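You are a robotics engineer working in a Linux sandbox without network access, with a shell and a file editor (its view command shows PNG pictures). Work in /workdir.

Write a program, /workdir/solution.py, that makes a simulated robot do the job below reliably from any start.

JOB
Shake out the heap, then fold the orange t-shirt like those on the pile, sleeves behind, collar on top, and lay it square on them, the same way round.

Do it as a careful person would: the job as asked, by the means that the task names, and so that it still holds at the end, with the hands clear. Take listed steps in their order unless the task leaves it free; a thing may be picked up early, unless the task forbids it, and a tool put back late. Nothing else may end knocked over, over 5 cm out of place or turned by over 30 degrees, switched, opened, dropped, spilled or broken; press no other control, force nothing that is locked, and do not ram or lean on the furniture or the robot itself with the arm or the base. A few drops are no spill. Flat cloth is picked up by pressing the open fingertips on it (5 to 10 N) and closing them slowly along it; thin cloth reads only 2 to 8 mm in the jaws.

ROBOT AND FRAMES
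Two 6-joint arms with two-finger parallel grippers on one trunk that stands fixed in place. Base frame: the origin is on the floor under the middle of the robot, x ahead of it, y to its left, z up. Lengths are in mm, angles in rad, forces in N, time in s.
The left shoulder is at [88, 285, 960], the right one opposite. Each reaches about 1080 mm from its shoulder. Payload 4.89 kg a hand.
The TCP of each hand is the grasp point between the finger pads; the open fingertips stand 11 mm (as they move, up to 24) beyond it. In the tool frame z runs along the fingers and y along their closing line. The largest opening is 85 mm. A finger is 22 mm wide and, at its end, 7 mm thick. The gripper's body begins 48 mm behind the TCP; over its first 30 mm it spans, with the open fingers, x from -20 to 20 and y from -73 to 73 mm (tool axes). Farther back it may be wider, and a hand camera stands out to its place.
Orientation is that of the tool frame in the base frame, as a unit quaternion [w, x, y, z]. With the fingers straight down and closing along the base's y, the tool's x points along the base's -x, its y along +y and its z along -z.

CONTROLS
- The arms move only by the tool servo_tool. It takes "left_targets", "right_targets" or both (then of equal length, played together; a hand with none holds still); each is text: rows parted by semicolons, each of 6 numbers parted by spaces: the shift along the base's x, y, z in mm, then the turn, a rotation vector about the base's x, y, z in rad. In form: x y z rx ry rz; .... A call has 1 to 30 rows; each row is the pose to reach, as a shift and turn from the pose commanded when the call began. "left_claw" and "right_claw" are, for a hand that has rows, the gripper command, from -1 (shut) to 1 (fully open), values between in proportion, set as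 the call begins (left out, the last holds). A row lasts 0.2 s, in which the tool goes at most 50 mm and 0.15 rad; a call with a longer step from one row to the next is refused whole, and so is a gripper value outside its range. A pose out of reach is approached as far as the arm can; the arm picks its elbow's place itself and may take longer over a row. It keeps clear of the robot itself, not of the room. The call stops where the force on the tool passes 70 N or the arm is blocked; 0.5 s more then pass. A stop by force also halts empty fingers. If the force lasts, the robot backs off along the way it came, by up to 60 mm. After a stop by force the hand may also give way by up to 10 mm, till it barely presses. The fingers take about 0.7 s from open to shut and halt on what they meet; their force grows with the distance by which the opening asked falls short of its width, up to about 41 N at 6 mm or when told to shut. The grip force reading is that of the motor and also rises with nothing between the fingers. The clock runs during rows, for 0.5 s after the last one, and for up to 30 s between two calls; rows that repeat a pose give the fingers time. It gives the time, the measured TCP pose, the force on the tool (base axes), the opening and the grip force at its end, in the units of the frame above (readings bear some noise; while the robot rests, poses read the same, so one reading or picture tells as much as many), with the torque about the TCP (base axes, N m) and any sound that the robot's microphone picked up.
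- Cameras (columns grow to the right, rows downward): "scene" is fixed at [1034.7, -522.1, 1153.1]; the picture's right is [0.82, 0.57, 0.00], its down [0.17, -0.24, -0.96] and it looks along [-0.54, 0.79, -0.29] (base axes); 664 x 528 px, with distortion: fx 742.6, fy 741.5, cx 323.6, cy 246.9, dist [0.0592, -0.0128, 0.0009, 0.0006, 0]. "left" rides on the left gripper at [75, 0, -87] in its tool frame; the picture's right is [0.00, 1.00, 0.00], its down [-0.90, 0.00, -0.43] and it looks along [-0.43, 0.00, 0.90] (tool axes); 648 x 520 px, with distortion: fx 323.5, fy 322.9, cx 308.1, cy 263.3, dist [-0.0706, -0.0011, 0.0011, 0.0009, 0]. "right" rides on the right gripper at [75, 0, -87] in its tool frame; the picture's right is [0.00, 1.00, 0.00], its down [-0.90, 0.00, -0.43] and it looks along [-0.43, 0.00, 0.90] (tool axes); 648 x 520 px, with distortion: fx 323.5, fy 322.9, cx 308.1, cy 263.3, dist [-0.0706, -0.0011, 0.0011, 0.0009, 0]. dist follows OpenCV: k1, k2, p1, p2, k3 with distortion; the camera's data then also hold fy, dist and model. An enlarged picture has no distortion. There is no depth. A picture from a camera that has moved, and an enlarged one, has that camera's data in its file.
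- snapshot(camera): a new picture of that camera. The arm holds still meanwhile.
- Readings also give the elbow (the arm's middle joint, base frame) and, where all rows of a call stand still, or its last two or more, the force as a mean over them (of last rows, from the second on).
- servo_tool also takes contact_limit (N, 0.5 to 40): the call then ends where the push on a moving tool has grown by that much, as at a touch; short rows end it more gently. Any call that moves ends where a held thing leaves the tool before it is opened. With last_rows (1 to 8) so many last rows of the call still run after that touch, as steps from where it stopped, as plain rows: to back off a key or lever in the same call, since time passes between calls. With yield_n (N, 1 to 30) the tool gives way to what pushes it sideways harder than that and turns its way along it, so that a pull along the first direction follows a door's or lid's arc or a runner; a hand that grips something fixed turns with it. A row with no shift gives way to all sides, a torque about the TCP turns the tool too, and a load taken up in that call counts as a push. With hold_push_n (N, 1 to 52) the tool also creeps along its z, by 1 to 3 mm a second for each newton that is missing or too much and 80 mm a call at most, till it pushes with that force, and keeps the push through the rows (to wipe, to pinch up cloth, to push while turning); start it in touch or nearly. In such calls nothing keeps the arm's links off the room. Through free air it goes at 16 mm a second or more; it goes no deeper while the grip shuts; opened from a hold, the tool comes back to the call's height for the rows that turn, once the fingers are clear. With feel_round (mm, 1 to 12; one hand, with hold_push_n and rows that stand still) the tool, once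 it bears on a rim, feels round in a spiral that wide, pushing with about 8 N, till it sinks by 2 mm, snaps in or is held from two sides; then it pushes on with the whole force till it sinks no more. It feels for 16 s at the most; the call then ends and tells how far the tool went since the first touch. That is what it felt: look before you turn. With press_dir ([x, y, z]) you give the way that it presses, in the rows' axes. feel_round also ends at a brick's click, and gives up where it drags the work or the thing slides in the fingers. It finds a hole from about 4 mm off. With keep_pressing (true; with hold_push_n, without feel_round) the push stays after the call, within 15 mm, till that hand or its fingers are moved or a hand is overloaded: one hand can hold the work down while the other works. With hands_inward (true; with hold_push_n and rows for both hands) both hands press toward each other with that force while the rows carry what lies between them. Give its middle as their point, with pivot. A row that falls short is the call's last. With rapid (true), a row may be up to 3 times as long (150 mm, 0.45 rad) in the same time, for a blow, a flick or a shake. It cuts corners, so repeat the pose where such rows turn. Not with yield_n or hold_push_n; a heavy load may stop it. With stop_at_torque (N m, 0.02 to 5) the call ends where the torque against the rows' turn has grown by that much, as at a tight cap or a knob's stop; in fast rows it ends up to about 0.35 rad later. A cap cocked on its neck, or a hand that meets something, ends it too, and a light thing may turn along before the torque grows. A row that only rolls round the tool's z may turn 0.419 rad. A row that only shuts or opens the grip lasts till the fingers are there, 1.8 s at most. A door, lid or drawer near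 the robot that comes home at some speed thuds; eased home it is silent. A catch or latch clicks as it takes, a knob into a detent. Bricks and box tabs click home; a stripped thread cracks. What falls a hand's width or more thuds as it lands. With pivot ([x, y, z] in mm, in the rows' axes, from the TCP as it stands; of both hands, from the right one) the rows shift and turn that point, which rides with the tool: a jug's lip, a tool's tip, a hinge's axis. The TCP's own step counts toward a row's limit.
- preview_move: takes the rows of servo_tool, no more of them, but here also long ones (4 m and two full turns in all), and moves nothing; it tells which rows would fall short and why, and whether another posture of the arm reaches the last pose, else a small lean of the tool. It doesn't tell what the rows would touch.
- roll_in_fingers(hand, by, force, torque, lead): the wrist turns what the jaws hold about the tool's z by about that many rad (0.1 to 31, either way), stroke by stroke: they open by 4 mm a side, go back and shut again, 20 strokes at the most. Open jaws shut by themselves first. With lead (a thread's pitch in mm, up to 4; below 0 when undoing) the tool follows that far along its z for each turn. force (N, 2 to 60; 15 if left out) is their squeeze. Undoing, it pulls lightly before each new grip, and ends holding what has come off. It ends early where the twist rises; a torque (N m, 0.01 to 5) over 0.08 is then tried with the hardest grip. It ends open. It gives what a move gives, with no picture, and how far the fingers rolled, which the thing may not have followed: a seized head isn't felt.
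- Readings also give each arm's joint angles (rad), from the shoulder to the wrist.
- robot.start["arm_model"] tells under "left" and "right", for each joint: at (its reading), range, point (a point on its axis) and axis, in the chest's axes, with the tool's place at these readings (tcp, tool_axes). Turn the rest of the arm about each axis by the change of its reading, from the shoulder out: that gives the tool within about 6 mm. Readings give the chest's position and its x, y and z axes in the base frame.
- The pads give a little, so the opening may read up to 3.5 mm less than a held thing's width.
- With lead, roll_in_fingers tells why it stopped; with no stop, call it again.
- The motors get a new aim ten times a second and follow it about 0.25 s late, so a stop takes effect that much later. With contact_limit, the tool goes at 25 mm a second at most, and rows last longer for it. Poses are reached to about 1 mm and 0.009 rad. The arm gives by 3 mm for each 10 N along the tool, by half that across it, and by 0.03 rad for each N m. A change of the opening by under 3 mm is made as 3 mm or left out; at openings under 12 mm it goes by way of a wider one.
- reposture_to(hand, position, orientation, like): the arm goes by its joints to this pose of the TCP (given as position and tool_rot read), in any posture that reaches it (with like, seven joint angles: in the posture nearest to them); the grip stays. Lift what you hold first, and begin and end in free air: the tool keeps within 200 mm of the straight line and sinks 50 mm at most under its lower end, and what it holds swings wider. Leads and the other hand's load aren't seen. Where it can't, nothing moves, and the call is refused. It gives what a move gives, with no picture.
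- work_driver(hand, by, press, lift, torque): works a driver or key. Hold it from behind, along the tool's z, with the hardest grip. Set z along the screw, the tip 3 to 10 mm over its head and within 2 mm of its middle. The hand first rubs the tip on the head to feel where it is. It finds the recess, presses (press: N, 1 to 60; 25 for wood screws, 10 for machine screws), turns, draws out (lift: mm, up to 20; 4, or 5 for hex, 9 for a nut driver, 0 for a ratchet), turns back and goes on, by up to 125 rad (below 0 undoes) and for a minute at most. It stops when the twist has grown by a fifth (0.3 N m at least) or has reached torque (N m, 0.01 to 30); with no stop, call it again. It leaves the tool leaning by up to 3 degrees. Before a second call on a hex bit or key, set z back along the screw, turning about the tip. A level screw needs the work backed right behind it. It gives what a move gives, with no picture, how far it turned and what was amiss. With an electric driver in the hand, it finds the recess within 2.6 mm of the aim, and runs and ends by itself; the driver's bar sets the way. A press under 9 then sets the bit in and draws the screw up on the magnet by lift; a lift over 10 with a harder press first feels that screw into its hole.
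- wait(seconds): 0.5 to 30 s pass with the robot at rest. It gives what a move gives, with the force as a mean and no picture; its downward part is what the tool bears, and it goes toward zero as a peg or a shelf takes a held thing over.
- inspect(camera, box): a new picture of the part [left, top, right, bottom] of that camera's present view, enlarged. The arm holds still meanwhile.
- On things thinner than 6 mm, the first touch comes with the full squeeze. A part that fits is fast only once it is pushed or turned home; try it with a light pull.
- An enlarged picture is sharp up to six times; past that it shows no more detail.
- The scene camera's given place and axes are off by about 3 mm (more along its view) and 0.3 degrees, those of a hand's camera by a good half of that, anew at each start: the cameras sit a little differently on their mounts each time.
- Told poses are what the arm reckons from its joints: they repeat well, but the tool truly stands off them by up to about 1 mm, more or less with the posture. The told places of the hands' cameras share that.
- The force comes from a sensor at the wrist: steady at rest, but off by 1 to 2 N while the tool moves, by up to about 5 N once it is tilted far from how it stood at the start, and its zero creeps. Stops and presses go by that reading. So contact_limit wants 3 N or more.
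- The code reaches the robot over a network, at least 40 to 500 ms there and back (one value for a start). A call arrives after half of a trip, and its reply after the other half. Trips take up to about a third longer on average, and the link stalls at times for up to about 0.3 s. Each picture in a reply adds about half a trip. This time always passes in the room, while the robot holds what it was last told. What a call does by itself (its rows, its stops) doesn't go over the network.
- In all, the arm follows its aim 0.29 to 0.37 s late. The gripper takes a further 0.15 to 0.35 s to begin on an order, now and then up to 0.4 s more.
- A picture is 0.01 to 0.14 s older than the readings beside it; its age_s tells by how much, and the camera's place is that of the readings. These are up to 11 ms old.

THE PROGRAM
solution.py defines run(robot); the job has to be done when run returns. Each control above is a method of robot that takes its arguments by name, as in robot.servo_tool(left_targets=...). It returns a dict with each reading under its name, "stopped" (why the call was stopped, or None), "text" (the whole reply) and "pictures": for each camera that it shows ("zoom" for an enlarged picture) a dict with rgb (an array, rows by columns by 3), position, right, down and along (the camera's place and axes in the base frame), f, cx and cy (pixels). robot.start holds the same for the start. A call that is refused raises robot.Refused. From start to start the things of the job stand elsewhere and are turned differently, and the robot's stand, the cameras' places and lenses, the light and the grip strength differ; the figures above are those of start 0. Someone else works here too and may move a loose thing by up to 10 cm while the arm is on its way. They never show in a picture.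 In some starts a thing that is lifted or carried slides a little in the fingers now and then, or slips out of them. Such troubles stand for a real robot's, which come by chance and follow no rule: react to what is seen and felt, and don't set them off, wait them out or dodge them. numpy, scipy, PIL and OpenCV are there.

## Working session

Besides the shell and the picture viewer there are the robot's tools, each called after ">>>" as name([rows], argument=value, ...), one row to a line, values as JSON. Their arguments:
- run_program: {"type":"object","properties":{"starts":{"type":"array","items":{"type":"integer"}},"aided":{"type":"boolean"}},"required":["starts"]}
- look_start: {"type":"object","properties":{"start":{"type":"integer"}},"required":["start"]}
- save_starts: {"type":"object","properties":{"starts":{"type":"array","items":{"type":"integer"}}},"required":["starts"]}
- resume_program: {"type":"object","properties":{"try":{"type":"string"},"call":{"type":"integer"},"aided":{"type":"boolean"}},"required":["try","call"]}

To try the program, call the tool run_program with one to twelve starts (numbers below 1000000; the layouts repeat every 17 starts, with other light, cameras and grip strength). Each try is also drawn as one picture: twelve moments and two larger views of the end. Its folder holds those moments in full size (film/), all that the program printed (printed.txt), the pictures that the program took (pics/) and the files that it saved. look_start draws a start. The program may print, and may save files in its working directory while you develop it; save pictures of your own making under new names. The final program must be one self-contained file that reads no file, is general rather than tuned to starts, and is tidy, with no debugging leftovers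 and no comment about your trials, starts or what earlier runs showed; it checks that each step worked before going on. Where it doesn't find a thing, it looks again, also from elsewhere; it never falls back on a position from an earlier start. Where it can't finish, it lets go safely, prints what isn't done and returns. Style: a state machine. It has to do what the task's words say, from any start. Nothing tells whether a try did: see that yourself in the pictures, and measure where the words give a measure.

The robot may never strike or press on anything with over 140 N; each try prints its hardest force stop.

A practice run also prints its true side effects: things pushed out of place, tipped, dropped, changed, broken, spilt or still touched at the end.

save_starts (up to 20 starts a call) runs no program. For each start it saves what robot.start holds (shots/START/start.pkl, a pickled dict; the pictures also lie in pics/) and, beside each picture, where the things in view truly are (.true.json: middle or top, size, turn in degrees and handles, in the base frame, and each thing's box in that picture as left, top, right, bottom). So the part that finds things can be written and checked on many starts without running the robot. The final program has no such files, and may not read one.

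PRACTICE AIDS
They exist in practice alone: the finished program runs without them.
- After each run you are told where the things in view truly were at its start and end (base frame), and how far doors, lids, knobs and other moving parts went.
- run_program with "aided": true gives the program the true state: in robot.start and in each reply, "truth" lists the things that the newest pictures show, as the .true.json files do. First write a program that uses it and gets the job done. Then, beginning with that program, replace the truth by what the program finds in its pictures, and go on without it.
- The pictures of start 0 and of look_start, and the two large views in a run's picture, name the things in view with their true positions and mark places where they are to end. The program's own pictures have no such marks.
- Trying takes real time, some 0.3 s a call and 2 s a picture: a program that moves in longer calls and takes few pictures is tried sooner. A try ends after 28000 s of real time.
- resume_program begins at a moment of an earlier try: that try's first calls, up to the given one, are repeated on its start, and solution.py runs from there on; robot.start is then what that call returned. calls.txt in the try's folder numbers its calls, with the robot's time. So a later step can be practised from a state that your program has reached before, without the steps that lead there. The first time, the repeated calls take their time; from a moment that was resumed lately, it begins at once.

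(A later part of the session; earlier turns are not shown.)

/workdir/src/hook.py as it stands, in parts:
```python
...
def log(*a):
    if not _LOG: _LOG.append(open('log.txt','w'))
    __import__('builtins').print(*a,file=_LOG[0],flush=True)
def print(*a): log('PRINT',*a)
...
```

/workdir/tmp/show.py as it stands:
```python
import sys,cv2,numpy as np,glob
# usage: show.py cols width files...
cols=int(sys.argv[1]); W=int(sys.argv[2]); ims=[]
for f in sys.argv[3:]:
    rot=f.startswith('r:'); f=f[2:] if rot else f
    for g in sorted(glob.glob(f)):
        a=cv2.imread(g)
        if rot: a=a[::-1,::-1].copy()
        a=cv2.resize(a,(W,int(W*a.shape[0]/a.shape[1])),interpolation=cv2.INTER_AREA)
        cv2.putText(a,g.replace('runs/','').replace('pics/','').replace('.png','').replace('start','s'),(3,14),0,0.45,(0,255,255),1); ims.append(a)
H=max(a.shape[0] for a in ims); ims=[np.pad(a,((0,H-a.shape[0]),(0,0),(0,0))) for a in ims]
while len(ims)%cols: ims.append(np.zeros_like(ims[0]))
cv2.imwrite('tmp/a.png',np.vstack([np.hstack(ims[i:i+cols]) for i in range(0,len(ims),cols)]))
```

>>> run_program(starts=[81,84,86,80,82,83,87,94,92,71,74,54])

```text
start 81: the program ran to its end; ended at 473 s after 181 calls; force stops 0; side effects: none; picture: runs/052_start81/film.png
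truly, at the start (base frame, mm): orange t-shirt middle [850.0, 177.0, 762.0], its own corners (two of the hem, then the upper outer ends) [[771.0, 171.0, 731.0], [843.0, 181.0, 731.0], [902.0, 80.0, 731.0], [793.0, 253.0, 731.0]], the middle of its top edge [934.0, 157.0, 735.0], 20% lying open; folded orange t-shirt middle [911.0, 458.0, 761.0], turned -82.0 degrees; folded orange t-shirt middle [924.0, 457.0, 740.0], turned -85.0 degrees
truly, at the end (base frame, mm): orange t-shirt middle [714.0, 42.0, 738.0], its own corners (two of the hem, then the upper outer ends) [[705.0, 241.0, 745.0], [817.0, 80.0, 740.0], [683.0, -215.0, 751.0], [869.0, 164.0, 731.0]], the middle of its top edge [802.0, -88.0, 732.0], 52% lying open; folded orange t-shirt middle [911.0, 458.0, 761.0], turned -82.0 degrees; folded orange t-shirt middle [924.0, 457.0, 740.0], turned -85.0 degrees

start 84: the program ran to its end; ended at 493 s after 192 calls; force stops 0; side effects: none; picture: runs/052_start84/film.png
truly, at the start (base frame, mm): orange t-shirt middle [765.0, 200.0, 762.0], its own corners (two of the hem, then the upper outer ends) [[690.0, 228.0, 731.0], [760.0, 206.0, 731.0], [770.0, 90.0, 731.0], [746.0, 293.0, 731.0]], the middle of its top edge [832.0, 145.0, 735.0], 20% lying open; folded orange t-shirt middle [772.0, 463.0, 761.0], turned -72.0 degrees; folded orange t-shirt middle [785.0, 463.0, 740.0], turned -74.0 degrees
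truly, at the end (base frame, mm): orange t-shirt middle [667.0, -48.0, 739.0], its own corners (two of the hem, then the upper outer ends) [[833.0, 51.0, 732.0], [631.0, 226.0, 738.0], [772.0, -48.0, 747.0], [736.0, -199.0, 731.0]], the middle of its top edge [626.0, -222.0, 742.0], 49% lying open; folded orange t-shirt middle [772.0, 463.0, 761.0], turned -72.0 degrees; folded orange t-shirt middle [785.0, 463.0, 740.0], turned -74.0 degrees

start 86: the program ran to its end; ended at 476 s after 188 calls; force stops 0; side effects: none; picture: runs/052_start86/film.png
truly, at the start (base frame, mm): orange t-shirt middle [843.0, 281.0, 762.0], its own corners (two of the hem, then the upper outer ends) [[769.0, 310.0, 731.0], [838.0, 287.0, 731.0], [847.0, 171.0, 731.0], [825.0, 374.0, 731.0]], the middle of its top edge [909.0, 225.0, 735.0], 20% lying open
truly, at the end (base frame, mm): orange t-shirt middle [633.0, 8.0, 744.0], its own corners (two of the hem, then the upper outer ends) [[646.0, 244.0, 738.0], [606.0, -21.0, 756.0], [618.0, -223.0, 736.0], [687.0, -25.0, 760.0]], the middle of its top edge [726.0, -116.0, 732.0], 31% lying open; folded orange t-shirt middle [843.0, 563.0, 761.0], turned -90.0 degrees; folded orange t-shirt middle [853.0, 554.0, 740.0], turned -92.0 degrees

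start 80: the program ran to its end; ended at 491 s after 179 calls; force stops 0; side effects: none; picture: runs/052_start80/film.png
truly, at the start (base frame, mm): orange t-shirt middle [814.0, 114.0, 762.0], its own corners (two of the hem, then the upper outer ends) [[737.0, 131.0, 731.0], [809.0, 119.0, 731.0], [835.0, 6.0, 731.0], [782.0, 203.0, 731.0]], the middle of its top edge [889.0, 69.0, 735.0], 20% lying open; folded orange t-shirt middle [752.0, 379.0, 761.0], turned -98.0 degrees; folded orange t-shirt middle [761.0, 364.0, 740.0], turned -101.0 degrees
truly, at the end (base frame, mm): orange t-shirt middle [685.0, -46.0, 735.0], its own corners (two of the hem, then the upper outer ends) [[617.0, -313.0, 750.0], [781.0, -82.0, 748.0], [621.0, 209.0, 748.0], [877.0, -157.0, 733.0]], the middle of its top edge [790.0, 85.0, 732.0], 62% lying open; folded orange t-shirt middle [752.0, 379.0, 761.0], turned -98.0 degrees; folded orange t-shirt middle [761.0, 364.0, 740.0], turned -101.0 degrees

start 82: the program ran to its end; ended at 481 s after 188 calls; force stops 0; side effects: none; picture: runs/052_start82/film.png
truly, at the start (base frame, mm): orange t-shirt middle [845.0, 297.0, 762.0], its own corners (two of the hem, then the upper outer ends) [[766.0, 304.0, 731.0], [839.0, 301.0, 731.0], [880.0, 192.0, 731.0], [802.0, 381.0, 731.0]], the middle of its top edge [925.0, 262.0, 735.0], 21% lying open; folded orange t-shirt middle [784.0, 580.0, 761.0], turned -85.0 degrees; folded orange t-shirt middle [798.0, 576.0, 740.0], turned -88.0 degrees
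truly, at the end (base frame, mm): orange t-shirt middle [697.0, 9.0, 736.0], its own corners (two of the hem, then the upper outer ends) [[884.0, 170.0, 732.0], [880.0, -135.0, 733.0], [635.0, -238.0, 738.0], [636.0, 248.0, 731.0]], the middle of its top edge [715.0, 1.0, 736.0], 69% lying open; folded orange t-shirt middle [784.0, 580.0, 761.0], turned -85.0 degrees; folded orange t-shirt middle [798.0, 576.0, 740.0], turned -88.0 degrees

start 83: the program ran to its end; ended at 480 s after 198 calls; force stops 0; side effects: merch tee is still touched; picture: runs/052_start83/film.png
truly, at the start (base frame, mm): orange t-shirt middle [824.0, 155.0, 762.0], its own corners (two of the hem, then the upper outer ends) [[748.0, 133.0, 731.0], [817.0, 157.0, 731.0], [894.0, 69.0, 731.0], [753.0, 218.0, 731.0]], the middle of its top edge [911.0, 151.0, 735.0], 20% lying open; folded orange t-shirt middle [850.0, 516.0, 761.0], turned -76.0 degrees; folded orange t-shirt middle [863.0, 518.0, 740.0], turned -78.0 degrees
truly, at the end (base frame, mm): orange t-shirt middle [821.0, 1.0, 733.0], its own corners (two of the hem, then the upper outer ends) [[595.0, -134.0, 744.0], [611.0, 163.0, 742.0], [933.0, 239.0, 734.0], [927.0, -249.0, 734.0]], the middle of its top edge [1017.0, -4.0, 732.0], 95% lying open; folded orange t-shirt middle [850.0, 516.0, 761.0], turned -76.0 degrees; folded orange t-shirt middle [863.0, 518.0, 740.0], turned -78.0 degrees

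start 87: the program ran to its end; ended at 482 s after 174 calls; force stops 0; side effects: merch tee is still touched; picture: runs/052_start87/film.png
truly, at the start (base frame, mm): orange t-shirt middle [774.0, 120.0, 762.0], its own corners (two of the hem, then the upper outer ends) [[696.0, 136.0, 731.0], [769.0, 125.0, 731.0], [797.0, 12.0, 731.0], [740.0, 209.0, 731.0]], the middle of its top edge [850.0, 77.0, 735.0], 21% lying open; folded orange t-shirt middle [807.0, 433.0, 761.0], turned -72.0 degrees; folded orange t-shirt middle [821.0, 433.0, 740.0], turned -75.0 degrees
truly, at the end (base frame, mm): orange t-shirt middle [687.0, 48.0, 736.0], its own corners (two of the hem, then the upper outer ends) [[634.0, 282.0, 736.0], [756.0, 85.0, 732.0], [562.0, -180.0, 707.0], [902.0, 143.0, 740.0]], the middle of its top edge [792.0, -84.0, 732.0], 64% lying open; folded orange t-shirt middle [821.0, 433.0, 740.0], turned -75.0 degrees; folded orange t-shirt middle [807.0, 433.0, 761.0], turned -72.0 degrees; duster middle [1132.0, -63.0, 747.0], its own corners [[1091.0, 54.0, 732.0], [1140.0, -21.0, 731.0], [1183.0, -157.0, 731.0], [1151.0, 3.0, 733.0]], 22% lying open

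start 94: the program ran to its end; ended at 475 s after 183 calls; force stops 0; side effects: merch tee is still touched; picture: runs/052_start94/film.png
truly, at the start (base frame, mm): orange t-shirt middle [863.0, 207.0, 762.0], its own corners (two of the hem, then the upper outer ends) [[789.0, 235.0, 731.0], [859.0, 213.0, 731.0], [869.0, 97.0, 731.0], [844.0, 300.0, 731.0]], the middle of its top edge [931.0, 153.0, 735.0], 21% lying open; folded orange t-shirt middle [788.0, 544.0, 761.0], turned -87.0 degrees; folded orange t-shirt middle [799.0, 538.0, 740.0], turned -90.0 degrees
truly, at the end (base frame, mm): orange t-shirt middle [695.0, -50.0, 736.0], its own corners (two of the hem, then the upper outer ends) [[868.0, 86.0, 739.0], [588.0, 212.0, 737.0], [803.0, -17.0, 731.0], [804.0, -245.0, 731.0]], the middle of its top edge [651.0, -233.0, 732.0], 57% lying open; duster middle [1132.0, -63.0, 747.0], its own corners [[1091.0, 54.0, 732.0], [1140.0, -21.0, 731.0], [1183.0, -157.0, 731.0], [1151.0, 3.0, 733.0]], 22% lying open; folded orange t-shirt middle [788.0, 544.0, 761.0], turned -87.0 degrees; folded orange t-shirt middle [799.0, 538.0, 740.0], turned -90.0 degrees

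start 92: the program ran to its end; ended at 473 s after 183 calls; force stops 0; side effects: merch tee is still touched; picture: runs/052_start92/film.png
truly, at the start (base frame, mm): orange t-shirt middle [826.0, 234.0, 762.0], its own corners (two of the hem, then the upper outer ends) [[747.0, 229.0, 731.0], [819.0, 238.0, 731.0], [876.0, 136.0, 731.0], [770.0, 311.0, 731.0]], the middle of its top edge [910.0, 212.0, 735.0], 21% lying open; folded orange t-shirt middle [854.0, 571.0, 761.0], turned -122.0 degrees; folded orange t-shirt middle [856.0, 564.0, 740.0], turned -125.0 degrees
truly, at the end (base frame, mm): orange t-shirt middle [877.0, 12.0, 733.0], its own corners (two of the hem, then the upper outer ends) [[654.0, -132.0, 743.0], [654.0, 179.0, 741.0], [977.0, 209.0, 730.0], [988.0, -236.0, 738.0]], the middle of its top edge [1068.0, 11.0, 732.0], 94% lying open; duster middle [1182.0, 37.0, 747.0], its own corners [[1141.0, 154.0, 732.0], [1190.0, 79.0, 731.0], [1233.0, -57.0, 731.0], [1201.0, 103.0, 733.0]], 22% lying open; folded orange t-shirt middle [856.0, 564.0, 740.0], turned -125.0 degrees; folded orange t-shirt middle [854.0, 571.0, 761.0], turned -122.0 degrees

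start 71: the program ran to its end; ended at 480 s after 157 calls; force stops 0; side effects: merch pile was pushed out of place; merch tee is still touched; picture: runs/052_start71/film.png
truly, at the start (base frame, mm): orange t-shirt middle [828.0, 271.0, 762.0], its own corners (two of the hem, then the upper outer ends) [[822.0, 192.0, 731.0], [824.0, 265.0, 731.0], [933.0, 306.0, 731.0], [744.0, 228.0, 731.0]], the middle of its top edge [863.0, 351.0, 735.0], 21% lying open; folded orange t-shirt middle [552.0, 276.0, 761.0], turned 0.0 degrees; folded orange t-shirt middle [561.0, 286.0, 740.0], turned -2.0 degrees
truly, at the end (base frame, mm): orange t-shirt middle [604.0, 316.0, 737.0], its own corners (two of the hem, then the upper outer ends) [[826.0, 398.0, 743.0], [734.0, 119.0, 743.0], [500.0, 175.0, 745.0], [602.0, 543.0, 739.0]], the middle of its top edge [613.0, 327.0, 737.0], 63% lying open

start 74: the program ran to its end; ended at 481 s after 182 calls; force stops 0; side effects: merch pile was pushed out of place; merch tee is still touched; picture: runs/052_start74/film.png
truly, at the start (base frame, mm): orange t-shirt middle [834.0, 276.0, 762.0], its own corners (two of the hem, then the upper outer ends) [[848.0, 198.0, 731.0], [832.0, 269.0, 731.0], [927.0, 336.0, 731.0], [764.0, 213.0, 731.0]], the middle of its top edge [848.0, 362.0, 735.0], 21% lying open; folded orange t-shirt middle [527.0, 359.0, 761.0], turned 10.0 degrees; folded orange t-shirt middle [527.0, 373.0, 740.0], turned 7.0 degrees
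truly, at the end (base frame, mm): orange t-shirt middle [693.0, 402.0, 751.0], its own corners (two of the hem, then the upper outer ends) [[607.0, 393.0, 733.0], [625.0, 625.0, 757.0], [627.0, 407.0, 731.0], [750.0, 194.0, 732.0]], the middle of its top edge [703.0, 377.0, 731.0], 32% lying open; folded orange t-shirt middle [442.0, 677.0, 740.0], turned 7.0 degrees; folded orange t-shirt middle [442.0, 664.0, 761.0], turned 9.0 degrees; duster middle [1063.0, 632.0, 747.0], its own corners [[946.0, 591.0, 732.0], [1021.0, 640.0, 731.0], [1157.0, 683.0, 731.0], [997.0, 651.0, 733.0]], 22% lying open

start 54: the program ran to its end; ended at 474 s after 199 calls; force stops 0; side effects: merch pile was pushed out of place; picture: runs/052_start54/film.png
truly, at the start (base frame, mm): orange t-shirt middle [828.0, 271.0, 762.0], its own corners (two of the hem, then the upper outer ends) [[822.0, 192.0, 731.0], [824.0, 265.0, 731.0], [933.0, 306.0, 731.0], [744.0, 228.0, 731.0]], the middle of its top edge [863.0, 351.0, 735.0], 21% lying open; folded orange t-shirt middle [552.0, 276.0, 761.0], turned 0.0 degrees; folded orange t-shirt middle [561.0, 286.0, 740.0], turned -2.0 degrees
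truly, at the end (base frame, mm): orange t-shirt middle [576.0, 406.0, 744.0], its own corners (two of the hem, then the upper outer ends) [[697.0, 334.0, 732.0], [640.0, 536.0, 737.0], [679.0, 541.0, 747.0], [489.0, 214.0, 731.0]], the middle of its top edge [607.0, 409.0, 736.0], 35% lying open; folded orange t-shirt middle [438.0, 654.0, 761.0], turned 0.0 degrees
```

```bash
cd /workdir; cat > tmp/stat.py <<'E'
import glob,re,sys,collections
S=collections.defaultdict(list)
for d in sorted(glob.glob('runs/%s_*'%sys.argv[1])):
    t=open(d+'/log.txt').read(); ev=re.findall(r'^(?:== (\w+) \(after call (\d+)|PRINT (corner \w+|shake \d)|PRINT (\w+: .*))',t,flags=re.M)
    kind='end'; sh=None; line=[]; names=[e for e in ev if e[0]]
    for i,e in enumerate(ev):
        if e[0]=='find_end': kind='end'
        if e[2].startswith('corner'): kind=e[2][7:]
        if e[2].startswith('shake'): sh=e[2][-1]
        if e[3]: line.append('!'+e[3][:50])
        if e[0]=='judge' and sh is not None:
            nxt=[x for x in ev[i+1:] if x[0]]
            if nxt:
                ok=nxt[0][0]=='spread'; S[kind,sh].append((ok,d+'/v%03d_judge.png'%int(nxt[0][1]))); line.append(kind+sh+'+-'[not ok])
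            sh=None
    print(d[5:],' '.join(line))
for k,v in sorted(S.items()): print(k,sum(o for o,_ in v),len(v)); open('tmp/l_%s%s.txt'%k,'w').write(' '.join(f for _,f in v))
E
python3 tmp/stat.py 052; grep -H -e leant runs/052_*/log.txt | head -5;  python3 tmp/show.py 11 180 $(cat tmp/l_hem0.txt) tmp/blank.png $(cat tmp/l_hem1.txt) tmp/blank.png $(cat tmp/l_sleeve0.txt) tmp/blank.png $(cat tmp/l_sleeve1.txt) tmp/blank.png $(cat tmp/l_end0.txt) tmp/blank.png $(cat tmp/l_end1.txt)
```

```text
052_start54 end1+ hem0- sleeve1- end0- end0- end0- end0-
052_start71 end1+ sleeve1- hem1- hem0- end1-
052_start74 end1+ sleeve0- hem1- hem0+ hem1+
052_start80 end1- hem1+ sleeve0- hem1- end0- end0-
052_start81 end0- sleeve1- hem0+ sleeve1- hem0- end1- hem0-
052_start82 end1- hem1- end0- end0- hem0- sleeve0- sleeve1-
052_start83 end0- sleeve1- hem1+ hem1+ sleeve0+ hem0+
052_start84 end0- hem1- sleeve0- hem1- hem1- sleeve0- sleeve1- !draw_out: the fingers closed on nothing
052_start86 end1- hem1+ sleeve0- hem0- sleeve0+ sleeve1-
052_start87 end1- sleeve1- hem1+ hem0+ sleeve0- hem0-
052_start92 end1- hem0+ sleeve0- hem1- sleeve0+ hem0+
052_start94 end1- hem0- sleeve0- hem1- sleeve0- end1+ hem0-
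('end', '0') 0 11
('end', '1') 4 12
('hem', '0') 6 15
('hem', '1') 6 15
('sleeve', '0') 3 13
('sleeve', '1') 0 9
```

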